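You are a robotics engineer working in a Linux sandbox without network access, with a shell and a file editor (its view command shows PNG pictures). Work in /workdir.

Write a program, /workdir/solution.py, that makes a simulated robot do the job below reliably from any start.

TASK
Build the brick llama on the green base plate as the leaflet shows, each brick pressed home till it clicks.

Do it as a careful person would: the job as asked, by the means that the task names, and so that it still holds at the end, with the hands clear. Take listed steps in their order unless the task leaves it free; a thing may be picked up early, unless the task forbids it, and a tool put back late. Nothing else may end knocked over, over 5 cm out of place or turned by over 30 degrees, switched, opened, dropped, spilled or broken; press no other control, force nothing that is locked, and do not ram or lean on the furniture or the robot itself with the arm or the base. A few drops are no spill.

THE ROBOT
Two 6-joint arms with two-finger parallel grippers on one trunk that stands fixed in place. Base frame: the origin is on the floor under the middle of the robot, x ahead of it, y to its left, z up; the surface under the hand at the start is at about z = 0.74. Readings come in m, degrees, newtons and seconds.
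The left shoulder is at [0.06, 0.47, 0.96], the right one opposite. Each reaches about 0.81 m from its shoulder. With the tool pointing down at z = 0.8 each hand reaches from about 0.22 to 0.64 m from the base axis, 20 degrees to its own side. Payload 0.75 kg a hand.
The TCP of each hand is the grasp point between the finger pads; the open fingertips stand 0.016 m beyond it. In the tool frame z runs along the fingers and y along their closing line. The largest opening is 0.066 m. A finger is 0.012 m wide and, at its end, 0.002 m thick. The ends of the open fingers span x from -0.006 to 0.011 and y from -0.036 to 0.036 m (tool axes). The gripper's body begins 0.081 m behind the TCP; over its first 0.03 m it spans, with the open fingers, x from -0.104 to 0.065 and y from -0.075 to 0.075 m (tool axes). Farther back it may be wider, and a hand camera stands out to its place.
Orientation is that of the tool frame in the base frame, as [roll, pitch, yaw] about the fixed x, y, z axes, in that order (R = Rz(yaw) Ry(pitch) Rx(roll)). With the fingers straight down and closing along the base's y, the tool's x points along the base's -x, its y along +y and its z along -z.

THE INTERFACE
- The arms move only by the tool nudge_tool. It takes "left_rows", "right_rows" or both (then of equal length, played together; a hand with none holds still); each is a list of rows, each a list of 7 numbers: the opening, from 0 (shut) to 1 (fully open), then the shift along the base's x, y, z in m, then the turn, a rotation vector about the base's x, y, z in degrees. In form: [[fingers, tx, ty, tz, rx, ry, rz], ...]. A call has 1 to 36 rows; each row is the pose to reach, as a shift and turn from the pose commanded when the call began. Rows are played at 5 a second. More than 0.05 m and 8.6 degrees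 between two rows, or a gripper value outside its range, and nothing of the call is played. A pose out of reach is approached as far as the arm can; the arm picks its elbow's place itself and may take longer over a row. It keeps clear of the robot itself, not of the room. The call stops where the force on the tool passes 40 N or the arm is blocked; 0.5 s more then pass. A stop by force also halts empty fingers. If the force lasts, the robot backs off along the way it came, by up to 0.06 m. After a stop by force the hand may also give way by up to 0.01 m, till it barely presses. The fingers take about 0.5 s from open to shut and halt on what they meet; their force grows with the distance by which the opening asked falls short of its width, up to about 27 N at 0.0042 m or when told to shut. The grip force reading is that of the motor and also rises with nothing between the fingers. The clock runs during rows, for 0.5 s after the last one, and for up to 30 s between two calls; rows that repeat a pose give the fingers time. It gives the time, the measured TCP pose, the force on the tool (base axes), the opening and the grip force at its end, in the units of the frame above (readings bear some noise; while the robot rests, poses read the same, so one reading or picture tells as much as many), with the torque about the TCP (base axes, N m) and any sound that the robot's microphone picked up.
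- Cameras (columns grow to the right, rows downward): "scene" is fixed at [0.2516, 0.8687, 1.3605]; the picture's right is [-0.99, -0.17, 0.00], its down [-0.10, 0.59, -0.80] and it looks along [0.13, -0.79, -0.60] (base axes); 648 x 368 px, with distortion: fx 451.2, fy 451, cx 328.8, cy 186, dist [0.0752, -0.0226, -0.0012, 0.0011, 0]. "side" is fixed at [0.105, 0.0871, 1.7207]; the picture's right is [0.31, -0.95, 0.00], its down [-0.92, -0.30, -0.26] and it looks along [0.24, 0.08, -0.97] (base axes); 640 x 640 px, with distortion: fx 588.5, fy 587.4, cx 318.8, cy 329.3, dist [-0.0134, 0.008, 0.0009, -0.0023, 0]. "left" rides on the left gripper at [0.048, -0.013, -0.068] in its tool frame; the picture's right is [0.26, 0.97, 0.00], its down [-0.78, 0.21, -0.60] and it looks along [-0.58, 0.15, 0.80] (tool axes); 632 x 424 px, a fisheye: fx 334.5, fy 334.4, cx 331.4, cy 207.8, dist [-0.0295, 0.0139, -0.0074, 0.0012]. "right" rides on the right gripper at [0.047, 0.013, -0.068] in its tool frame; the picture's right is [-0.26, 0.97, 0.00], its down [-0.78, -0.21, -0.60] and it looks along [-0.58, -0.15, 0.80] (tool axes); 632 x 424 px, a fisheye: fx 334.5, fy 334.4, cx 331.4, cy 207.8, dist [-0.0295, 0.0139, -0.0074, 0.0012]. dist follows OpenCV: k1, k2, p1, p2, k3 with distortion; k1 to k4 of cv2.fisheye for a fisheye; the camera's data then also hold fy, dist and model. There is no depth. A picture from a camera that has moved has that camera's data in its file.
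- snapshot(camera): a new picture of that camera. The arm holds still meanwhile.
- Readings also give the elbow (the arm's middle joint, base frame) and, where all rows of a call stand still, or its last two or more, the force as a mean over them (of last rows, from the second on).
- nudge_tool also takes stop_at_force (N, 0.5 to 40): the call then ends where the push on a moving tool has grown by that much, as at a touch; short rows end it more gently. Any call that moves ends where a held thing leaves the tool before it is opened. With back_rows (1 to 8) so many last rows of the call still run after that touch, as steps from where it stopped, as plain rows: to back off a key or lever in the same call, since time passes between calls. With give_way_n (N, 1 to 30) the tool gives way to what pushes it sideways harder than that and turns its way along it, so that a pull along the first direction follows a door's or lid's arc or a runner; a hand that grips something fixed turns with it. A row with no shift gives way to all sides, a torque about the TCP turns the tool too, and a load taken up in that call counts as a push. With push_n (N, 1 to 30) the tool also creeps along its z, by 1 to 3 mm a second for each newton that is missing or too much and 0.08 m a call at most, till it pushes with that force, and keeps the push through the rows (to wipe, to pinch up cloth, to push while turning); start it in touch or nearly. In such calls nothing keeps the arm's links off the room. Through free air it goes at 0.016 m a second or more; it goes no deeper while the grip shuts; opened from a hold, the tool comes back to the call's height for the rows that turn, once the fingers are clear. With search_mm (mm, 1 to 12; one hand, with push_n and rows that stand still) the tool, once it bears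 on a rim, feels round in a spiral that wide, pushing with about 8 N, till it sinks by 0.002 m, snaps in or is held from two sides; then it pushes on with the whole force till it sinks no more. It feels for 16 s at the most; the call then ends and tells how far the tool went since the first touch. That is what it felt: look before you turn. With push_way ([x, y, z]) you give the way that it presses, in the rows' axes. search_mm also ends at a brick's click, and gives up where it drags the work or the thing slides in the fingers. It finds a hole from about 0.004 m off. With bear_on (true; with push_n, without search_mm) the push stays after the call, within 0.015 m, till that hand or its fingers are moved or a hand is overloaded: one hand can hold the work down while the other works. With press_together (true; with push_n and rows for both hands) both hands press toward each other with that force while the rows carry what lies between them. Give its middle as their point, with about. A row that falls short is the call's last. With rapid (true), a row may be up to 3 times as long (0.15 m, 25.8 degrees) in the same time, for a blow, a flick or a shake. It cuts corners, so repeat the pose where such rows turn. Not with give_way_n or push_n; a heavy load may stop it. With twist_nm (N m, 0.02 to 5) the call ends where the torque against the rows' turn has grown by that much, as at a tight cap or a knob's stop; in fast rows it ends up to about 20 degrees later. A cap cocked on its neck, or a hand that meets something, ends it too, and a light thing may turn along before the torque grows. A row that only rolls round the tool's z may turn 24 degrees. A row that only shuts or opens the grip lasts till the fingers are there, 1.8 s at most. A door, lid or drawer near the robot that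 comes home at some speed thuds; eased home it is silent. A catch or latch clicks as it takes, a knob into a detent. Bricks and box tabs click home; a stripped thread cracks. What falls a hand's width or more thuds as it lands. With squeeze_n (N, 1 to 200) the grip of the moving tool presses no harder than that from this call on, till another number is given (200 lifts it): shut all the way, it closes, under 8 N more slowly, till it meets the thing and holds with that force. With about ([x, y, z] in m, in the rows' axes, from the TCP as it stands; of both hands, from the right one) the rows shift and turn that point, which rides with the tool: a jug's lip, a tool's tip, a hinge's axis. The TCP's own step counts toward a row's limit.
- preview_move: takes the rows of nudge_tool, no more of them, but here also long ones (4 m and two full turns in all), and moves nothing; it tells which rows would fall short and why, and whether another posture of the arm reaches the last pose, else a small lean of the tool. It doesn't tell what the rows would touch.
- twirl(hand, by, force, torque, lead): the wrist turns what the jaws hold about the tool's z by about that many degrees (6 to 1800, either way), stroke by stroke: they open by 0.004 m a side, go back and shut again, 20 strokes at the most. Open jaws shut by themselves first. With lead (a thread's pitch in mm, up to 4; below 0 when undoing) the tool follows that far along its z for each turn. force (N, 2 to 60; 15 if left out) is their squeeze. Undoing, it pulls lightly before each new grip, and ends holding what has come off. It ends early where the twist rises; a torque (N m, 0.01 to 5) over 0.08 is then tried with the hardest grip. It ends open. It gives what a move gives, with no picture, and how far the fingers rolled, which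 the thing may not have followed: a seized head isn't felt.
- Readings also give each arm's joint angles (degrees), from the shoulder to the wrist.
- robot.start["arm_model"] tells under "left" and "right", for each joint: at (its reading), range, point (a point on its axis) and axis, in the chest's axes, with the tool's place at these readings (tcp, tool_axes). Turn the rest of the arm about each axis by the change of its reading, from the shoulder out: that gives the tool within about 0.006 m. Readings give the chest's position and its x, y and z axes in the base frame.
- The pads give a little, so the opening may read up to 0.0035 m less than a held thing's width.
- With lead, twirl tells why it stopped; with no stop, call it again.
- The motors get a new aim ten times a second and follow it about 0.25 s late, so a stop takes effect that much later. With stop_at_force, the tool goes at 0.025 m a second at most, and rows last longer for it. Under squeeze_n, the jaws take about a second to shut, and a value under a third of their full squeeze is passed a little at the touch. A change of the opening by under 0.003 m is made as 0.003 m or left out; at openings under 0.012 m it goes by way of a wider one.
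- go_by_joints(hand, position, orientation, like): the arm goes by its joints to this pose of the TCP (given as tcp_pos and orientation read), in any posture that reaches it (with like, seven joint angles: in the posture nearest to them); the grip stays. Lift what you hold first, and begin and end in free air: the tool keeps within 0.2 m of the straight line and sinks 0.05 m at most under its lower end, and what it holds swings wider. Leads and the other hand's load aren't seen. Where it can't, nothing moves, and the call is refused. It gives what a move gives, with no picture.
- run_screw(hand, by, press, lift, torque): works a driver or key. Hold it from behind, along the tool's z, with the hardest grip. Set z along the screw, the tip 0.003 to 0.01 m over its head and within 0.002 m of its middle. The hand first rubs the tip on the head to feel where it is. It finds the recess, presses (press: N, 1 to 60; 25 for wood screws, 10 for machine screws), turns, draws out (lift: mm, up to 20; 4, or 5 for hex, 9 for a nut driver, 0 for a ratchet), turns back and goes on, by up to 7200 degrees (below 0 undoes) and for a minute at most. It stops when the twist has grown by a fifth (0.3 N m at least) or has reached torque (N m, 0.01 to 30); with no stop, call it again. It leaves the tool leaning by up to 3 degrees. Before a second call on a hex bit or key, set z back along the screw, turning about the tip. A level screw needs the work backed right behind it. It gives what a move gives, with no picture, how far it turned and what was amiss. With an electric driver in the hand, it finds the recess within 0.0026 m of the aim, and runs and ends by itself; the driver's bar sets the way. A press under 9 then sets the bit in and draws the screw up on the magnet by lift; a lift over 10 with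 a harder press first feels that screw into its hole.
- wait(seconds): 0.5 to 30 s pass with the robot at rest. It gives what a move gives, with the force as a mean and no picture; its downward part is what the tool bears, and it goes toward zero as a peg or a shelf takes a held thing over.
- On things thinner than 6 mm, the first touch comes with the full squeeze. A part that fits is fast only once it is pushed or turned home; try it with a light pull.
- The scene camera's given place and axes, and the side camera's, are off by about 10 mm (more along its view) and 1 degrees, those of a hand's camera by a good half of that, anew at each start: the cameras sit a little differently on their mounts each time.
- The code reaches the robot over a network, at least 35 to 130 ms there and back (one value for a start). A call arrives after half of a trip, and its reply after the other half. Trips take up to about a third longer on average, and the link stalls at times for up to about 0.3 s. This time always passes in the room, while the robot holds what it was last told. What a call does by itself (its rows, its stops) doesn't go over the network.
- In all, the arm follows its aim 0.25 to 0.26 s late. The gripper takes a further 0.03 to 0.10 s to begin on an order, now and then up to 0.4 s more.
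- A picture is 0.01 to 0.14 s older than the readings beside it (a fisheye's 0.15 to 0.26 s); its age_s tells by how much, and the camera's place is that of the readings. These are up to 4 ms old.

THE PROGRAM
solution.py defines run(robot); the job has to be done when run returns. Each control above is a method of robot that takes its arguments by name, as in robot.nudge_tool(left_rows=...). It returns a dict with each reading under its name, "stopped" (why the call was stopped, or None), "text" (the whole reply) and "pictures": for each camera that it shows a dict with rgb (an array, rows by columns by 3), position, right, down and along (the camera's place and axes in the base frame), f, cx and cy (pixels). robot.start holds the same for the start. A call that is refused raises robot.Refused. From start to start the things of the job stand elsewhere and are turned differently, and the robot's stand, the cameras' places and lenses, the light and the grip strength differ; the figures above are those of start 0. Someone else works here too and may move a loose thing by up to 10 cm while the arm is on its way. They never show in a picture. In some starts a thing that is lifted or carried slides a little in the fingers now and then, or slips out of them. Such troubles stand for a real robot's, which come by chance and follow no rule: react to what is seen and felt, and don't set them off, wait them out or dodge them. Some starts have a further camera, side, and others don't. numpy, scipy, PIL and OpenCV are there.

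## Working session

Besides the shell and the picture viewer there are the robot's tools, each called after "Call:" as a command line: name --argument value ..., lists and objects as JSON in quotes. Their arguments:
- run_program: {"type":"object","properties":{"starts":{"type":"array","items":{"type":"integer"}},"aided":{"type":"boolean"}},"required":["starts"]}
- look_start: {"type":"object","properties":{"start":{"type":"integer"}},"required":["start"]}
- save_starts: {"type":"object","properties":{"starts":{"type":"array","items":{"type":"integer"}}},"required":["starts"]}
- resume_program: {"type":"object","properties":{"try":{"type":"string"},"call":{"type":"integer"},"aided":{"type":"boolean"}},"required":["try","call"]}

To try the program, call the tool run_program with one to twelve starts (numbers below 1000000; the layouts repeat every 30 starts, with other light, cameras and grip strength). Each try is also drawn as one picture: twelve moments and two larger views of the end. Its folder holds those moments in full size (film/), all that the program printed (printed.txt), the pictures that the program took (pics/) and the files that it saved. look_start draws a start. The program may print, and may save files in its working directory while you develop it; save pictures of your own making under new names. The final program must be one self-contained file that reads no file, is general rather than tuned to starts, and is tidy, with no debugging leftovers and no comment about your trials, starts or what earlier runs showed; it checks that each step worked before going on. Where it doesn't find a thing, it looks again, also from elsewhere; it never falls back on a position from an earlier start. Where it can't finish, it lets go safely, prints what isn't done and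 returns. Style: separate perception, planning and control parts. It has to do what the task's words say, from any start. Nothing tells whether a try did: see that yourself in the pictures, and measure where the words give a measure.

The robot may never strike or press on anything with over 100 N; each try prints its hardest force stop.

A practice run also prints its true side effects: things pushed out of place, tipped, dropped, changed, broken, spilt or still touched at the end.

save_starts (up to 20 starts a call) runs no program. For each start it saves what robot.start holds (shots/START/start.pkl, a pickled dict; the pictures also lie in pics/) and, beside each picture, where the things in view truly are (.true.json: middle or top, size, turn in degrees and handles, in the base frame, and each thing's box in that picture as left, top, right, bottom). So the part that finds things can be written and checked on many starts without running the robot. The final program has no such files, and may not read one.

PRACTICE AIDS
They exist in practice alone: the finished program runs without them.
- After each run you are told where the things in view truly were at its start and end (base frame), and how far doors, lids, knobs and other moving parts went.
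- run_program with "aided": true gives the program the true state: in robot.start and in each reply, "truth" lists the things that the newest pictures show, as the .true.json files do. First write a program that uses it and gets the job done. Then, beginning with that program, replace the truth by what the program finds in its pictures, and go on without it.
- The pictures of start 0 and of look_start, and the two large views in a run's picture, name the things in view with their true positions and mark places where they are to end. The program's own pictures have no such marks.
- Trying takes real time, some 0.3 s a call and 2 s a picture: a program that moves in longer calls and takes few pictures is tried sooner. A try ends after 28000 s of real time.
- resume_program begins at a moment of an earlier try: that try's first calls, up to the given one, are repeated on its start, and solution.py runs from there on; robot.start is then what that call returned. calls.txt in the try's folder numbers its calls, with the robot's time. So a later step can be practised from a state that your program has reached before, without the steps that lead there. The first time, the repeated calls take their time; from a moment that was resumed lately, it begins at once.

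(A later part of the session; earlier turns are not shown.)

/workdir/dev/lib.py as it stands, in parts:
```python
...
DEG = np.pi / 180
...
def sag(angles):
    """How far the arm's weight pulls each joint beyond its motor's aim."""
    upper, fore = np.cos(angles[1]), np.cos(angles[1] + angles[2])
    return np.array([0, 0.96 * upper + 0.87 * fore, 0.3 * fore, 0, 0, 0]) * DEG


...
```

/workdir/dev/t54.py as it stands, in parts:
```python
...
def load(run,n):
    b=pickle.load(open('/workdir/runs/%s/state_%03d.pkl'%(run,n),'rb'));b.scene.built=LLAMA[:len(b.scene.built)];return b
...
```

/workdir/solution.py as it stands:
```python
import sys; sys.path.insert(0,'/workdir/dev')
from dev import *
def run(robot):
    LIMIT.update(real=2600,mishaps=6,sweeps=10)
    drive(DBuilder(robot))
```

Call:
run_program --starts '[138,133]'

```text
start 138: the program ran to its end; ended at 1155 s after 496 calls; force stops 0; side effects: none; picture: runs/048_start138/film.png
truly, at the start (base frame, m): green base plate middle [0.558, 0.091, 0.751], turned -179.0 degrees; brown two-by-two brick middle [0.316, 0.067, 0.758], turned 73.0 degrees; brown two-by-two brick middle [0.376, -0.189, 0.758], turned -102.0 degrees; white two-by-two brick middle [0.491, -0.193, 0.758], turned 70.0 degrees; white two-by-two brick middle [0.31, -0.052, 0.758], turned 43.0 degrees; white two-by-six brick middle [0.582, 0.019, 0.758], turned -6.0 degrees; white two-by-two sloped brick middle [0.327, 0.01, 0.758], turned 48.0 degrees; red two-by-two brick middle [0.483, 0.201, 0.758], turned 34.0 degrees; white two-by-three brick middle [0.576, -0.106, 0.758], turned -137.0 degrees; yellow round brick middle [0.385, 0.106, 0.758], turned 107.0 degrees; pink two-by-two brick middle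 [0.581, 0.238, 0.758], turned -69.0 degrees; white two-by-two brick middle [0.329, 0.14, 0.758], turned 54.0 degrees; beige two-by-three brick middle [0.501, -0.003, 0.758], turned -97.0 degrees; white two-by-two sloped brick middle [0.421, 0.189, 0.758], turned 61.0 degrees; brown one-by-two brick middle [0.577, 0.181, 0.758], turned 100.0 degrees; folded teal t-shirt middle [0.455, -0.39, 0.771], turned -89.0 degrees
truly, at the end (base frame, m): green base plate middle [0.427, -0.083, 0.751], turned 149.0 degrees; brown two-by-two brick middle [0.413, -0.075, 0.764], turned -31.0 degrees; brown two-by-two brick middle [0.468, -0.108, 0.764], turned -121.0 degrees; white two-by-two brick middle [0.413, -0.075, 0.783], turned 59.0 degrees; white two-by-two brick middle [0.468, -0.108, 0.783], turned 59.0 degrees; white two-by-six brick middle [0.44, -0.092, 0.803], turned 149.0 degrees; white two-by-two sloped brick middle [0.468, -0.108, 0.822], turned -31.0 degrees; red two-by-two brick middle [0.44, -0.092, 0.822], turned -121.0 degrees; white two-by-three brick middle [0.406, -0.071, 0.822], turned -31.0 degrees; yellow round brick middle [0.44, -0.092, 0.841], turned -121.0 degrees; pink two-by-two brick middle [0.399, -0.067, 0.841], turned 59.0 degrees; white two-by-two brick middle [0.398, -0.067, 0.86], turned -121.0 degrees; beige two-by-three brick middle [0.391, -0.063, 0.879], turned 149.0 degrees; white two-by-two sloped brick middle [0.384, -0.059, 0.898], turned 149.0 degrees; brown one-by-two brick middle [0.405, -0.071, 0.899], turned -121.0 degrees; folded teal t-shirt middle [0.455, -0.39, 0.771], turned -89.0 degrees
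truly, parts that move: linen box right latch turns from 0 (shut) to 120 (open) degrees: 118 at the start, 118 to 118 on the way, 118 at the end
moves 26 pics 125 pops 0 looks 4 real 1122
Mishap: the left arm did not get there: stopped in row 7 (left hand): the held thing left the tool; the commanded pose is now the 
DONE 14

start 133: the program ran to its end; ended at 1168 s after 431 calls; force stops 0; side effects: none; picture: runs/048_start133/film.png
truly, at the start (base frame, m): green base plate middle [0.361, 0.072, 0.751], turned -28.0 degrees; brown two-by-two brick middle [0.308, -0.067, 0.758], turned -55.0 degrees; brown two-by-two brick middle [0.381, -0.062, 0.758], turned 32.0 degrees; white two-by-two brick middle [0.506, -0.016, 0.758], turned -36.0 degrees; white two-by-two brick middle [0.283, -0.199, 0.758], turned -157.0 degrees; white two-by-six brick middle [0.531, 0.279, 0.758], turned 39.0 degrees; white two-by-two sloped brick middle [0.339, 0.31, 0.755], turned -90.0 degrees; red two-by-two brick middle [0.482, 0.1, 0.758], turned -122.0 degrees; white two-by-three brick middle [0.458, -0.137, 0.758], turned -68.0 degrees; yellow round brick middle [0.563, -0.152, 0.758], turned -111.0 degrees; pink two-by-two brick middle [0.369, 0.258, 0.758], turned 83.0 degrees; white two-by-two brick middle [0.398, -0.115, 0.758], turned -3.0 degrees; beige two-by-three brick middle [0.546, 0.079, 0.758], turned -95.0 degrees; white two-by-two sloped brick middle [0.559, 0.198, 0.758], turned -39.0 degrees; brown one-by-two brick middle [0.287, 0.318, 0.748], turned 148.0 degrees; tennis ball middle [0.465, 0.427, 0.778], turned 124.0 degrees
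truly, at the end (base frame, m): green base plate middle [0.36, 0.07, 0.751], turned -28.0 degrees; brown two-by-two brick middle [0.346, 0.078, 0.764], turned -28.0 degrees; brown two-by-two brick middle [0.402, 0.048, 0.764], turned 62.0 degrees; white two-by-two brick middle [0.331, 0.085, 0.86], turned -28.0 degrees; white two-by-two brick middle [0.402, 0.048, 0.783], turned 152.0 degrees; white two-by-six brick middle [0.374, 0.062, 0.803], turned -28.0 degrees; white two-by-two sloped brick middle [0.402, 0.047, 0.822], turned -28.0 degrees; red two-by-two brick middle [0.374, 0.062, 0.822], turned -118.0 degrees; white two-by-three brick middle [0.339, 0.081, 0.822], turned -28.0 degrees; yellow round brick middle [0.374, 0.062, 0.841], turned -118.0 degrees; pink two-by-two brick middle [0.331, 0.085, 0.841], turned 62.0 degrees; white two-by-two brick middle [0.346, 0.078, 0.783], turned -28.0 degrees; beige two-by-three brick middle [0.324, 0.088, 0.879], turned 152.0 degrees; white two-by-two sloped brick middle [0.559, 0.198, 0.758], turned -39.0 degrees; brown one-by-two brick middle [0.287, 0.318, 0.748], turned 148.0 degrees; tennis ball middle [0.465, 0.427, 0.778], turned 124.0 degrees
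moves 13 pics 135 pops 0 looks 68 real 1122
DONE 12
```

```bash
cd /workdir && cp dev/final_047.py solution.py; grep -E "^c[0-9]|^cal|Mishap|stopped|sweep|misfit" runs/048_start138/notes.txt | cut -c1-130; echo; grep -E "^cal|Mishap|stopped|sweep|misfit|^c(32|2[5-9][0-9]|3[0-9][0-9]) " runs/048_start133/notes.txt | cut -c1-130;  grep "look #" runs/048_start133/notes.txt | head -3
```

```text
cal [-0.94  0.22 -0.51  3.5  -0.95 -1.54]   0.15   0.82   0.81  -0.21   0.17   0.08
cal [ 1.3  -0.06  0.56 -3.08 -1.35  0.02]   0.61   0.53  -0.37  -0.64  -0.12  -0.23
misfit ---- leaflet 0.668 missing [] n 14 plate (array([561.52,  93.1 , 745.41]), np.float64(-178.15330972994897))
c32 t102 r183 right white 2x3 stage lean 24 skew 0 [ 580. -103.] -> [ 575. -195.] head 90
c43 t160 r221 left brown 2x2 step 0 lean -16 skew 0 [320.  66.] -> [546.  93.] head -178
c64 t203 r258 left PLATE step 0 lean 24 skew 0 [546.  92.] -> [416. -72.] head -30
    t221 straight ['stopped in row 7 (left hand): the held thing left the tool; the commanded pose is now the measured one']
Mishap: the left arm did not get there: stopped in row 7 (left hand): the held thing left the tool; the commanded pose is now the 
sweep c71 missing [] False
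c73 t226 r285 left PLATE step 0 lean 24 skew 0 [535.  94.] -> [416. -72.] head -30
c86 t260 r310 right brown 2x2 step 1 lean 0 skew 0 [ 380. -188.] -> [ 472. -105.] head 60
c105 t300 r343 right white 2x2 step 2 lean 0 skew 0 [315. -51.] -> [ 471. -105.] head 60
c123 t332 r371 right white 2x2 step 3 lean 0 skew 0 [ 495. -191.] -> [417. -72.] head 60
c150 t378 r418 left white 2x6 stage lean 40 skew 0 [585.  21.] -> [ 350. -165.] head -60
c161 t410 r444 right white 2x6 step 4 lean 0 skew 0 [ 350. -165.] -> [445. -88.] head -30
c182 t458 r492 left red 2x2 stage lean -16 skew 0 [485. 204.] -> [ 305. -105.] head 90
c195 t496 r521 right red 2x2 step 5 lean 0 skew 0 [ 305. -105.] -> [445. -87.] head 60
sweep c198 missing ['red 2x2'] True
c200 t513 r538 right red 2x2 step 5 lean 0 skew 0 [ 304. -104.] -> [445. -87.] head 60
c225 t558 r584 right white slope step 6 lean 0 skew 0 [332.  11.] -> [ 473. -104.] head -31
c248 t598 r624 right white 2x3 step 7 lean 8 skew 0 [ 575. -196.] -> [411. -67.] head 149
c274 t645 r667 left yellow round stage lean 0 skew 0 [390. 107.] -> [320.  30.] head 60
c285 t677 r692 right yellow round step 8 lean 0 skew 0 [320.  30.] -> [445. -88.] head 60
c304 t717 r729 left pink 2x2 stage lean 8 skew 0 [584. 240.] -> [320.  30.] head 150
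c316 t751 r750 right pink 2x2 step 9 lean 0 skew 0 [320.  30.] -> [403. -64.] head 60
c345 t807 r804 left white 2x2 stage lean 0 skew 0 [332. 140.] -> [320.  30.] head 150
c356 t838 r829 right white 2x2 step 10 lean 0 skew 0 [320.  30.] -> [404. -63.] head 60
c397 t909 r908 left beige 2x3 stage lean -35 skew 0 [504.  -0.] -> [320.  15.] head 60
c410 t945 r932 right beige 2x3 step 11 lean 0 skew 0 [320.  15.] -> [397. -59.] head -30
c429 t986 r970 left brown 1x2 stage lean 16 skew 0 [579. 184.] -> [320.  30.] head 60
c440 t1017 r995 right brown 1x2 step 12 lean 0 skew 0 [320.  30.] -> [411. -67.] head 60
c461 t1061 r1045 left white slope stage lean -8 skew 0 [425. 190.] -> [320.  30.] head -180
c472 t1090 r1067 right white slope step 13 lean 0 skew 0 [320.  30.] -> [389. -56.] head 150

cal [ 1.55  0.12  0.18 -3.38 -0.95  1.47]   0.30   0.56   0.55  -0.16   0.09   0.04
cal [ 1.99 -0.26  0.42 -4.46  1.7  -4.59]   0.18   0.44   0.38  -0.42  -0.03  -0.20
misfit ---- leaflet 0.660 missing ['brown 1x2'] n 13 plate (array([357.05,  72.11, 745.87]), np.float64(152.52289492360256))
sweep c32 missing ['brown 1x2'] True
c260 t641 r658 right white 2x2 step 10 lean 16 skew 0 [503. -14.] -> [327.  86.] head 63
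c279 t681 r695 left beige 2x3 step 11 lean -16 skew 0 [542.  81.] -> [321.  88.] head -27
sweep c298 missing ['brown 1x2'] True
sweep c320 missing ['brown 1x2'] True
sweep c342 missing ['brown 1x2'] True
sweep c364 missing ['brown 1x2'] True
sweep c386 missing ['brown 1x2'] True
sweep c408 missing ['brown 1x2'] True
  look #1 [ 320. -150.] missing ['brown 1x2'] True
  look #2 [320.  20.] missing ['brown 1x2'] True
  look #3 [320. 190.] missing ['brown 1x2'] True
```

```bash
cd /workdir/dev && cat > t63.py <<'E'
from dev import *
L=pickle.load(open('/workdir/runs/%s/log.pkl'%sys.argv[1],'rb'))
stop=[i for i,e in enumerate(L) if e['kind']=='move' and 'left the tool' in e['text']]
print('stops',stop)
k=0
for i,e in enumerate(L):
    if e['kind']=='move' and stop[0]-int(sys.argv[2])<i<stop[0]+int(sys.argv[3]) and ('land' in e or i in stop):
        print(i,e['side'],'a-aim-sag',((e['a']-e['aims'][-1]-sag(e['a']))/DEG).round(1),e.get('land'))
print(L[stop[0]]['text'])
E
python3 t63.py 048_start138 30 50
```

```text
stops [59]
30 right a-aim-sag [-0.1 -1.4 -0.6 -0.2  0.8  0. ] (True, array([-0.99,  0.04,  1.68]))
36 left a-aim-sag [-0.  -1.2 -0.4  0.1  0.4 -0. ] (False, array([0.44, 0.84, 0.28]))
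42 left a-aim-sag [ 0.1 -1.5 -0.1 -0.3  0.4  0.2] (False, array([-1.35,  0.62,  0.08]))
44 left a-aim-sag [-0.  -1.3 -0.8 -0.1  0.9 -0. ] (True, array([-0.98, -0.59,  1.93]))
46 left a-aim-sag [ 0.1 -1.4 -0.4 -0.2  0.4  0.3] (True, array([-0.52, -0.33,  1.16]))
56 left a-aim-sag [-0.2 -1.1  0.  -0.3  0.9  0.2] (False, array([-2.44, -0.22, -1.36]))
57 left a-aim-sag [-0.  -1.4  0.4 -0.2 -0.   0.1] (False, array([-0.08, -0.12, -0.  ]))
59 left a-aim-sag [-0.1  1.1  0.4 -0.1 -0.2 -0.1] None
65 left a-aim-sag [-0.2 -1.8  0.6  0.4  0.2 -0.2] (False, array([0.17, 0.2 , 4.46]))
66 left a-aim-sag [-0.1 -1.3  0.6  0.4  0.  -0.4] (False, array([-0.05,  0.93, -0.43]))
71 left a-aim-sag [-0.  -1.2 -0.3 -0.1 -0.1  0.2] (True, array([ 0.24, -0.08, -1.01]))
79 right a-aim-sag [-0.  -1.4  0.7 -0.3  0.1 -0.2] (False, array([-0.35, -2.26,  0.91]))
85 right a-aim-sag [ 0.1 -0.9 -0.9 -0.3  0.9  0.3] (False, array([-0.18, -1.33, -1.07]))
87 right a-aim-sag [ 0.2 -1.3 -0.2 -0.3  0.   0.1] (True, array([-0.16, -0.17, -0.12]))
97 right a-aim-sag [-0.1 -1.4 -0.  -0.2  0.1 -0.1] (False, array([ 0.03, -1.3 ,  0.42]))
103 right a-aim-sag [-0.2 -1.3 -0.7  0.3  0.5 -0.5] (False, array([ 0.96, -0.12,  2.03]))
105 right a-aim-sag [ 0.1 -1.2 -0.6 -0.2  0.2  0.3] (True, array([0.47, 0.34, 0.5 ]))
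clock: 221.2
left_tcp_pos: [0.5407, 0.0876, 0.8238]
left_orientation: [177.8, 25.3, 179.0]
left_ft_force: [-3.4, 3.5, -0.7]
left_wrist_torque: [-0.12, -0.14, -0.04]
left_finger_gap: 0.0
left_grasp_force: 23.4
left_joint angles: [44.5, 51.1, 0.0, 58.0, -22.9, 55.8, 54.4]
left_elbow: [0.2531, 0.2802, 1.1019]
right_tcp_pos: [0.2924, -0.481, 1.001]
right_orientation: [-176.3, -0.8, -180.0]
right_ft_force: [-0.4, -0.4, 0.3]
right_wrist_torque: [0.01, -0.01, 0.0]
right_finger_gap: 0.0515
right_grasp_force: 0.0
right_joint angles: [0.4, -22.3, 0.0, 123.8, -3.7, 79.4, 1.1]
right_elbow: [0.0009, -0.4701, 1.26]
left joints allow a turn about the tool's z of: [230.0, -120.0]
chest position: [0.0, 0.0001, 0.9599]
chest axes: [[1.0, 0.0, 0.0], [0.0, 1.0, 0.0], [0.0, 0.0, 1.0]]
stopped in row 7 (left hand): the held thing left the tool; the commanded pose is now the measured one
```

```bash
cd /workdir && ls && wc -l src/*.py && ls runs | tail -30
```

```text
dev
pics
runs
shots
solution.py
src
start0
v
   214 src/a_geometry.py
   254 src/b_kit.py
   248 src/c_fit.py
   235 src/d_detect.py
    99 src/e_calibrate.py
   167 src/f_scene.py
   511 src/g_plan.py
   171 src/h_arm.py
   531 src/i_build.py
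  2430 total
045_start128
045_start130
045_start131
045_start137
045_start144
045_start147
046_start120
046_start121
046_start122
046_start123
046_start124
046_start125
046_start126
046_start127
046_start129
046_start132
047_start133
047_start134
047_start135
047_start136
047_start138
047_start139
047_start140
047_start141
047_start142
047_start143
047_start148
047_start149
048_start133
048_start138
```

```bash
cd /workdir && cat src/i_build.py
```

```text
# Spots on the table from which each hand's camera surveys it, with the heading of the hand in degrees.
SURVEY = {"right": [(0.36, -0.14, -30), (0.52, -0.14, -30), (0.44, -0.10, 30), (0.32, -0.02, 0)],
          "left": [(0.32, 0.08, 0), (0.37, 0.12, -30), (0.52, 0.18, -30), (0.48, 0.20, 30), (0.32, 0.30, 0),
                   (0.36, 0.38, 30)]}
PARKING = {"left": pose((0.30, 0.47, 1.0), tool_axes(0, 0)), "right": pose((0.30, -0.47, 1.0), tool_axes(0, 0))}
MOST_MOVES = 120
SWEEPS_IN_VAIN = 6


@dataclass(eq=False)
class Load:
    """The brick between the fingers: its kind, its pose in the tool frame, its grasp, and all that rides with it."""

    kind: Kind
    place: np.ndarray
    grasp: Grasp
    parts: list

    @property
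    def width(self):
        return self.grasp.width

    def hides(self, picture, tool):
        """A picture from that tool pose with the brick counted as in the way."""
        return picture.behind([hull_planes(apply(tool @ self.place, self.kind.shape.box))])

    def points(self):
        """Points on the outside of the load, in the tool frame."""
        return np.concatenate([apply(self.place @ place, box_skin(shape.box[[0, -1]].T, 17 * MM))
                               for shape, place in self.parts])


class Builder:
    """Carries out the planner's moves, checking each by sight and feel."""

    def __init__(self, robot):
        self.ear = Ear()
        self.arms = {side: Arm(robot, side, self.ear) for side in SURVEY}
        self.scene = Scene()
        self.planner = Planner(self.scene, {side: arm.kinematics for side, arm in self.arms.items()})
        self.arm = None
        self.load = None
        self.trouble_spot = None
        self.surveyed = False
        self.sweeps = 0
        self.unfound = []

    # ----- Getting about -----

    def travel(self, goal):
        """Takes the working hand, with its load, to a tool pose by a clear way."""
        arm, load = self.arm, self.load
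        room = Room(self.scene, model=load is None or len(load.parts) == 1)
        gap = load.width if load else max(arm.gap, arm.opening)
        arm.follow(room.route(arm.kinematics, arm.tool, goal, gap, load and load.points()))

    def park(self, side):
        self.arm = self.arms[side]
        if norm((self.arm.tool - PARKING[side])[:3, 3]) > 0.03:
            self.travel(PARKING[side])

    def use(self, side):
        """Makes one arm the working one, with the other out of its way."""
        if self.arm is not self.arms[side]:
            self.park("left" if side == "right" else "right")
            self.arm = self.arms[side]

    # ----- Looking -----

    def viewpoint(self, side, spot, heading):
        """A clear pose within reach from which the camera looks down on a spot, or None."""
        arm, room = self.arms[side], Room(self.scene)
        past_load = 0.55 * np.sign(arm.nominal[1, 3]) * bool(self.load)
        turns, leans = np.array([0, -25, 25, -50, 50]) * DEG, np.arange(-15, 31, 5) * DEG
        for distance, turn, lean in grid([0.22, 0.29], turns, leans):
            sight = arm.nominal[:3, 3] + arm.nominal[:3, :3] @ unit(np.array([past_load, -0.28, 1])) * distance
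            axes = tool_axes(heading + turn, lean)
            tool = pose(spot - axes @ sight, axes)
            if arm.kinematics.reaches(tool, 15 * MM) and room.clearance(arm.kinematics, tool, FULL_GAP) > 25 * MM:
                return tool
        return None

    def look(self):
        """A picture of the working hand's camera, with the held brick counted as in the way."""
        picture = self.arm.look()
        return self.load.hides(picture, self.arm.tool) if self.load else picture

    def look_at(self, spot, heading):
        """A picture of a spot from above, by the working hand if it can get there; None if no hand can."""
        for side in sorted(self.arms, key=lambda side: side != self.arm.side)[:1 if self.load else 2]:
            tool = self.viewpoint(side, spot, heading)
            if tool is not None:
                self.use(side)
                self.arm.opening = 0 if self.load else FULL_GAP
                self.travel(tool)
                return self.look()
        return None

    def survey_with(self, side):
        """Takes one hand's survey pictures, finds its camera's mount from the fingers in them, and calibrates it."""
        self.use(side)
        arm, taken = self.arm, []
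        for number, (x, y, heading) in enumerate(SURVEY[side]):
            tool = self.viewpoint(side, np.array([x, y, BOARD_Z]), heading * DEG)
            if tool is not None:
                arm.opening = FULL_GAP * (0.8 if number % 2 else 1)
                self.travel(raised(tool, 8 * MM))
                arm.land(tool, 8 * MM * UP)
                taken.append((arm.snapshot(), arm.angles, arm.gap))
        arm.eye.mount = fit_mount([(data, gap) for data, _, gap in taken], arm.nominal)
        shots = [Shot(arm.eye, angles, arm.picture(data, angles, gap)) for data, angles, gap in taken]
        for shot in shots:
            shot.things = find_things(shot.picture, KINDS + [PLATE], shot.picture.eye[:3, 3] + [0.07, 0, 0], 0.22)
        calibrate(shots)
        return shots

    def survey(self):
        """Calibrates both arms and their cameras, and maps the table."""
        scene = self.scene
        scene.heights[:] = BOARD_Z + 0.04
        shots = [shot for side in SURVEY for shot in self.survey_with(side)]
        calibrate(shots)
        for arm in self.arms.values():
            arm.kinematics.limits += arm.eye.offsets[:, None]
        scene.map_table([shot.picture for shot in shots])
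        plates = [(t, shot) for shot in shots for t in shot.things if t.kind == PLATE and scene.plausible(t)]
        plates.sort(key=lambda entry: -entry[0].evidence)
        if plates:
            scene.locate_plate([shot.picture for _, shot in plates[:3]], [plates[0][0].place])
        for shot in shots:
            picture = scene.masked(shot.picture)
            bricks = [fitted(picture, thing.kind, thing.place) for thing in shot.things if thing.kind != PLATE]
            scene.learn(picture, [refined(picture, brick) for brick in bricks])
        self.surveyed = True

    def sweep(self, done):
        """Looks the table over, from the spot of the last trouble outward and each time from elsewhere, till done."""
        scene, self.sweeps = self.scene, self.sweeps + 1
        spots = list(grid([0.32, 0.49], [-0.15, 0.02, 0.19, 0.36], [BOARD_Z]))
        if self.trouble_spot is not None:
            first = np.r_[self.trouble_spot[:2], BOARD_Z]
            spots = [first, first] + sorted(spots, key=lambda spot: norm(spot - first))
        for number, spot in enumerate(spots):
            picture = self.look_at(spot, (0, 40, -40)[(number + self.sweeps - 1) % 3] * DEG)
            if picture is not None:
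                if scene.plate is None or not scene.plate_seen:
                    scene.search_plate(picture)
                scene.look_over(picture, spot, 0.17, scene.missing())
            if done():
                return

    def search(self):
        """Looks for the plate and for bricks that are not known, unless that has just been in vain."""
        scene = self.scene
        next_known = any(thing.kind == scene.to_do[0].kind for thing in scene.loose)
        if not scene.plate_seen or not next_known or set(scene.missing()) - set(self.unfound):
            self.sweep(lambda: scene.plate_seen and not scene.missing())
            self.unfound = scene.missing()
        if not scene.plate_seen:
            raise Mishap("the plate is not to be seen")

    def find_plate(self, picture):
        """Finds the plate about where it was, or gives it up as moved."""
        if not self.scene.locate_plate([picture], [self.scene.plate]):
            self.scene.plate_seen = False
            self.scene.search_plate(picture)
            raise Mishap("the plate is not where it was")

    # ----- Taking and laying down -----

    def seize(self, place, grasp, room):
        """Brings the open fingers along their length round a brick at that place, and shuts them."""
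        arm, tool = self.arm, place @ grasp.approach
        arm.opening = room.opening(arm.kinematics, [tool, backed(tool, 15 * MM)], grasp.span) or grasp.span + 7 * MM
        for _ in range(3):
            arm.land(tool, -12 * MM * tool[:3, 2])
            error = difference(tool, arm.tool)[:3]
            if error[2] < -5 * MM or norm(error) < 2.5 * MM:
                break
        if norm(error) > 5 * MM:
            raise Mishap("the fingers do not get round the brick")
        arm.grip(0, rows=5)

    def confirm(self, move):
        """Looks for the brick of a move under the hand and gives its place; None if it is not where it was.

        If it could not be made out from here before, and has since been seen again from elsewhere, that counts.
        """
        scene, brick, shape = self.scene, move.brick, move.brick.kind.shape
        picture = self.arm.look()
        seen = scene.look_over(picture, brick.middle, 0.06 + shape.half[0], [] if brick.upright else [brick.kind])
        for thing in seen:
            place = shape.turned_like(thing.place, move.place)
            if thing.kind == brick.kind and near(move.place, place, 8 * MM, 10 * DEG):
                return place
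        if self.planner.wariness(move.side, move.approach) and not any(map(brick.overlaps, seen)):
            return move.place
        self.planner.failures.append((move.side, move.approach))
        scene.loose = [t for t in scene.loose if t is not brick] + [t for t in seen if t not in scene.loose]
        scene.look_over(picture, brick.middle, 0.16)
        return None

    def pick(self, move):
        """Takes hold of the loose brick; tells whether it was still where the move takes it to be."""
        arm, scene, kind = self.arm, self.scene, move.brick.kind
        arm.opening = min(move.grasp.span + 20 * MM, FULL_GAP)
        self.travel(hovering(move.approach))
        place = self.confirm(move)
        if place is None:
            return False
        scene.loose = [thing for thing in scene.loose if not thing.overlaps(Thing(kind, place))]
        self.seize(place, move.grasp, Room(scene))
        self.load = Load(kind, move.grasp.held(arm.tool, place), move.grasp, [(kind.shape, np.eye(4))])
        self.check_grip()
        if not (move.step and near(move.place, move.goal, ON_SEAT, 10 * DEG)):
            arm.straight(raised(arm.tool, PLACE_HOVER))
        return True

    def holds(self):
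        """Whether the gap between the fingers is that of the load."""
        return self.load.width - 5 * MM < self.arm.gap < self.load.grasp.span + 3 * MM

    def check_grip(self):
        if not self.holds():
            raise Mishap(f"the {self.load.kind} is not in the fingers")

    def see_load(self):
        """Takes a picture, finds the held brick in it, and gives the picture with that brick in the way."""
        arm, load = self.arm, self.load
        self.check_grip()
        picture = arm.look()
        fit = fit_held(picture, load.kind, arm.tool, arm.tool @ load.place)
        if fit.quality() > 0.25:
            load.place = inv(arm.tool) @ fit.place
        return load.hides(picture, arm.tool)

    def holding(self, place):
        """The tool pose that puts the held brick at that place."""
        return place @ inv(self.load.place)

    def loosen(self, room):
        """Opens the fingers as far as there is room for them."""
        arm, width = self.arm, self.load.width
        arm.grip(room.opening(arm.kinematics, [arm.tool], width) or width + 7 * MM)

    def release(self, room):
        """Lets go and lifts the hand; a finger that lies under the brick is first drawn out."""
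        self.loosen(room)
        self.load = None
        if abs(self.arm.tool[2, 1]) > 0.5:
            self.arm.straight(backed(self.arm.tool, 30 * MM))
        self.arm.straight(raised(self.arm.tool, PLACE_HOVER))

    def put_down(self, goal):
        """Lays the held brick on the board; where it has slipped too far to come level, it is let go askew."""
        arm, scene, load = self.arm, self.scene, self.load
        self.travel(raised(self.holding(goal), PLACE_HOVER))
        scene.look_over(self.see_load(), goal[:3, 3], 0.08)
        if any(thing.gap_to(apply(goal, load.kind.shape.filling)).min() < 12 * MM for thing in scene.loose):
            raise Mishap("something lies where the brick was to go")
        tool = self.holding(goal)
        if not self.planner.can_place(arm.side, Room(scene), tool, load.width):
            tool = goal @ load.grasp.tool
        lowest = apply(tool @ load.place, load.kind.shape.solid)[:, 2].min()
        arm.land(raised(tool, BOARD_Z + 0.5 * MM - lowest), 10 * MM * UP, touching=True)
        self.release(Room(scene))
        self.trouble_spot = goal[:3, 3]
        evidence = 60 if tilt_of(goal) < 1 * DEG else 0
        scene.loose.append(Thing(load.kind, load.kind.shape.settled(goal), evidence=evidence, view=0.6))

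    def lay_aside(self):
        """Lays the held brick on the nearest free spot."""
        arm, load = self.arm, self.load
        shape, place = load.kind.shape, arm.tool @ load.place
        rest = np.eye(4) if tilt_of(place) < 35 * DEG else shape.resting(place[:3, :3])
        for goal in self.planner.free_goals(arm.side, load.grasp, shape, rest, arm.tool[:3, 3], Room(self.scene)):
            return self.put_down(goal)
        raise Mishap("there is no free spot for the brick")

    def lower_load(self):
        """Lowers the load where it is, as far as there is room, and lets it go."""
        arm, scene, load = self.arm, self.scene, self.load
        room, tool, points = Room(scene, model=len(load.parts) == 1), arm.tool, load.points()
        while room.clearance(arm.kinematics, tool, arm.gap, points) > 1 * MM:
            tool = raised(tool, -1 * MM)
        with suppress(Mishap):
            arm.straight(tool)
        if len(load.parts) > 1:
            scene.plate = arm.tool @ load.place @ load.parts[0][1]
        self.release(room)

    def carry_plate(self, move):
        """Carries the plate by a brick that is fast on it, and finds it again where it was set down."""
        arm, scene, step = self.arm, self.scene, move.step
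        arm.opening = min(move.grasp.span + 20 * MM, FULL_GAP)
        self.travel(hovering(move.approach))
        self.find_plate(arm.look())
        others = [other for other in scene.built if other is not step]
        self.seize(scene.plate @ step.place, move.grasp, Room(scene, built=others))
        parts = [(shape, inv(step.place) @ place) for shape, place in model_parts(scene.built)]
        self.load = Load(step.kind, move.grasp.held(arm.tool, scene.plate @ step.place), move.grasp, parts)
        scene.plate_seen = False
        self.check_grip()
        arm.straight(raised(arm.tool, PLACE_HOVER))
        self.travel(raised(self.holding(move.goal), PLACE_HOVER))
        self.see_load()
        arm.land(self.holding(move.goal), 10 * MM * UP, touching=True)
        scene.plate = move.goal @ inv(step.place)
        self.make_fast(step)
        self.release(Room(scene, built=others))
        self.find_plate(arm.look())

    # ----- Building -----

    def view_seat(self, seat):
        """Holds the brick over its seat, but so far aside that the camera sees the llama, and finds the llama."""
        arm, load, scene = self.arm, self.load, self.scene
        room, outline = Room(scene), model_outline(scene.built)
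        hover = self.holding(raised(seat, PLACE_HOVER))

        def sight(tool):
            seen = load.hides(arm.foresee(tool), tool).visible(outline, scene.plate)
            return (seen.kinds == EDGE).sum() + 0.2 * len(seen.points) - norm((tool - hover)[:3, 3]) / MM

        shifts = grid([0, -0.025, -0.05], [0, -0.035, 0.035], [0]) @ rot((0, 0, yaw_of(hover))).T
        tools = [tool for tool in (shifted(hover, shift) for shift in shifts) if arm.kinematics.reaches(tool, 2 * MM)
                 and room.clearance(arm.kinematics, tool, load.width, load.points()) > 10 * MM]
        self.travel(max(tools, key=sight, default=hover))
        self.find_plate(self.see_load())

    def misalignment(self, step):
        """Looks at the held brick and the llama; gives how far the brick is beside its seat, and how far above it."""
        picture = self.see_load()
        if not self.scene.track_plate(picture):
            self.find_plate(picture)
        feet = step.kind.shape.studs * [1, 1, 0]
        errors = apply(inv(self.scene.plate @ step.place) @ self.arm.tool @ self.load.place, feet) - feet
        return norm(errors[:, :2]).max(), errors[:, 2].mean()

    def all_fast(self, step):
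        """Whether the step's brick and all before it have clicked, and none has popped open since."""
        return self.ear.fast >= len({*self.scene.built, step})

    def press_home(self, step, patience):
        """Presses the held brick down, harder while it is on the studs but silent; tells whether it has sunk.

        A brick that stays up is given so many presses if it sits true, else one; and one more if it has begun to sink.
        """
        arm, plate = self.arm, self.scene.plate
        point = apply(plate @ step.place, (step.held_at * PITCH, 0, 0))
        for presses, force in enumerate(np.arange(8 + 2.6 * step.studs, 36, 5), 1):
            slant = step.slant * DEG * (1.5 if self.ear.fast < len(self.scene.built) else 1)
            arm.press(force * plate[:3, :3] @ rot((0, slant, 0)) @ -UP, point)
            aside, height = self.misalignment(step)
            allowed = (patience if aside < 0.45 * MM else 1) + (height < 3 * MM)
            if (self.all_fast(step) if height < 2 * MM else presses >= allowed) or arm.force[2] > 29:
                break
        arm.relax()
        return (height < 1.5 * MM and aside < 2 * MM) or self.all_fast(step)

    def make_fast(self, step, patience=4):
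        """Presses till all joints have clicked and stay shut when the fingers open; tells whether the brick is on.

        A brick that lies flush after the hardest presses is home, also where its click has not been heard.
        """
        for _ in range(3):
            if (step not in self.scene.built or not self.all_fast(step)) and not self.press_home(step, patience):
                return False
            self.loosen(Room(self.scene, built=[other for other in self.scene.built if other is not step]))
            if self.all_fast(step):
                return True
            self.arm.grip(0, rows=5)
        self.ear.fast += self.ear.clicks == 0
        return True

    def seated(self, step, height):
        """The tool pose that holds the brick that high over its seat."""
        kinematics, tool = self.arm.kinematics, self.holding(self.scene.plate @ step.place)
        if (Room(self.scene).clearance(kinematics, tool, self.load.width + 4 * MM) < 0.3 * MM
                or not all(kinematics.reaches(raised(tool, h), 2 * MM) for h in (0, PLACE_HOVER))):
            raise Mishap(f"the {step.kind} cannot be brought to its seat as it is held")
        return raised(tool, height)

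    def feel_for_studs(self, step, patience):
        """Sets the held brick on its studs, some times over till it sits true; tells whether it has gone home."""
        arm, scene = self.arm, self.scene
        beside = [other for other in scene.built if other.layer == step.layer and abs(other.middle - step.middle) < 2.6]
        away = sum(np.sign(step.middle - other.middle) for other in beside) * 1.5 * MM * scene.plate[:3, 0]
        arm.straight(shifted(self.seated(step, 30 * MM), 2 * away))
        arm.land(shifted(self.seated(step, 9 * MM), 1.5 * away), 9 * MM * UP + away)
        self.misalignment(step)
        bias = np.zeros(3)
        for _ in range(5):
            goal = self.seated(step, 2.5 * MM)
            arm.land(shifted(goal, -bias), 9 * MM * UP + away, touching=True)
            bias += 0.4 * (arm.tool - goal)[:3, 3] * [1, 1, 0]
            aside, height = self.misalignment(step)
            if height > STUD_HEIGHT + 0.7 * MM:
                bias += 0.5 * MM * UP
            if (aside < 1 * MM or height < 2.5 * MM) and self.make_fast(step, patience):
                return True
        return False

    def comes_off(self):
        """Lifts the held brick off the studs and tells whether it came alone; a plate that comes along is put back."""
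        arm, scene, low = self.arm, self.scene, self.arm.tool
        arm.straight(raised(low, 15 * MM))
        picture = self.see_load()
        stays = fit_model(picture, scene.built, scene.plate)
        follows = fit_model(picture, scene.built, arm.tool @ inv(low) @ scene.plate)
        if follows.evidence() > max(stays.evidence(), 0) + 20:
            arm.land(low, 10 * MM * UP, touching=True)
            return False
        arm.straight(raised(low, PLACE_HOVER))
        return True

    def set_on(self, step):
        """Brings the held brick to its studs, unless it is on them, and presses it home, harder with each round."""
        scene = self.scene
        for patience in (2, 3, 4):
            if near(self.arm.tool @ self.load.place, scene.plate @ step.place, 2 * ON_SEAT, 20 * DEG):
                aside, height = self.misalignment(step)
                if (aside < 1.5 * MM or height < 2.5 * MM) and self.make_fast(step, patience):
                    return
                if not self.comes_off():
                    continue
            self.view_seat(scene.plate @ step.place)
            if self.feel_for_studs(step, patience):
                return
        if not self.comes_off():
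            self.release(Room(scene))
        raise Mishap(f"the {step.kind} does not click")

    def attach(self, step):
        """Adds the held brick to the llama."""
        scene, ear = self.scene, self.ear
        self.trouble_spot = (scene.plate @ step.place)[:3, 3]
        ear.clicks, ear.fast = 0, min(ear.fast, len(scene.built))
        try:
            self.set_on(step)
        except Mishap:
            if not self.all_fast(step):
                raise
        room = Room(scene)
        scene.built.append(step)
        self.release(room)

    def carry_out(self, move):
        self.use(move.side)
        self.trouble_spot = move.place[:3, 3]
        if move.brick is None:
            self.carry_plate(move)
        elif self.pick(move):
            if move.step:
                self.attach(move.step)
            else:
                self.put_down(move.goal)

    def recover(self):
        """Gets the working hand free and empty after a mishap."""
        arm, scene = self.arm, self.scene
        if self.load and not self.holds():
            self.trouble_spot, self.load = arm.tool[:3, 3], None
        if self.load is None:
            arm.grip(max(arm.opening, arm.gap + 6 * MM))
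        if Room(scene).clearance(arm.kinematics, arm.tool, arm.gap, self.load and self.load.points()) < 25 * MM:
            arm.straight(raised(arm.tool, PLACE_HOVER))
        if self.load and len(self.load.parts) > 1:
            self.lower_load()
        elif self.load:
            if not scene.plate_seen:
                self.sweep(lambda: scene.plate_seen)
            self.lay_aside()

    def inspect(self):
        """Looks at the finished llama from two sides, and takes steps back whose bricks are not on it."""
        scene = self.scene
        pictures = [self.look_at(raised(scene.plate, 0.07)[:3, 3], heading * DEG) for heading in (-40, 40)]
        absent = [set(scene.absent(picture)) for picture in pictures if picture is not None]
        while absent and all(scene.built[-1] in steps for steps in absent):
            print(f"The {scene.built.pop().kind} is not on the llama.")
            self.ear.fast = len(scene.built)

    def build(self):
        """Makes move after move till the llama stands, or till looking again has long been in vain."""
        troubled, move, patience = False, None, SWEEPS_IN_VAIN
        for _ in range(MOST_MOVES):
            try:
                if troubled:
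                    self.recover()
                troubled, move = False, None
                if not self.surveyed:
                    self.survey()
                if not self.scene.to_do:
                    self.inspect()
                if not self.scene.to_do:
                    return
                self.search()
                move = self.planner.next_move()
                if move is None:
                    self.sweep(lambda: False)
                else:
                    self.carry_out(move)
                    patience = self.sweeps + SWEEPS_IN_VAIN
            except Mishap as mishap:
                print(f"Mishap: {mishap}.")
                if move and not troubled:
                    self.planner.failures.append((move.side, move.approach))
                troubled = True
            if self.sweeps >= patience:
                return

    def withdraw(self):
        """Lays down what may still be held and takes both hands away from the work."""
        for way_to_let_go in (self.recover, self.lower_load):
            with suppress(Mishap):
                if self.load:
                    way_to_let_go()
        for side in 2 * sorted(self.arms, key=lambda side: side != self.arm.side):
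            with suppress(Mishap):
                self.park(side)


def run(robot):
    builder = Builder(robot)
    builder.build()
    builder.withdraw()
    left = builder.scene.to_do
    print("Not built: " + ", ".join(str(step.kind) for step in left) if left else "The llama is built.")
```

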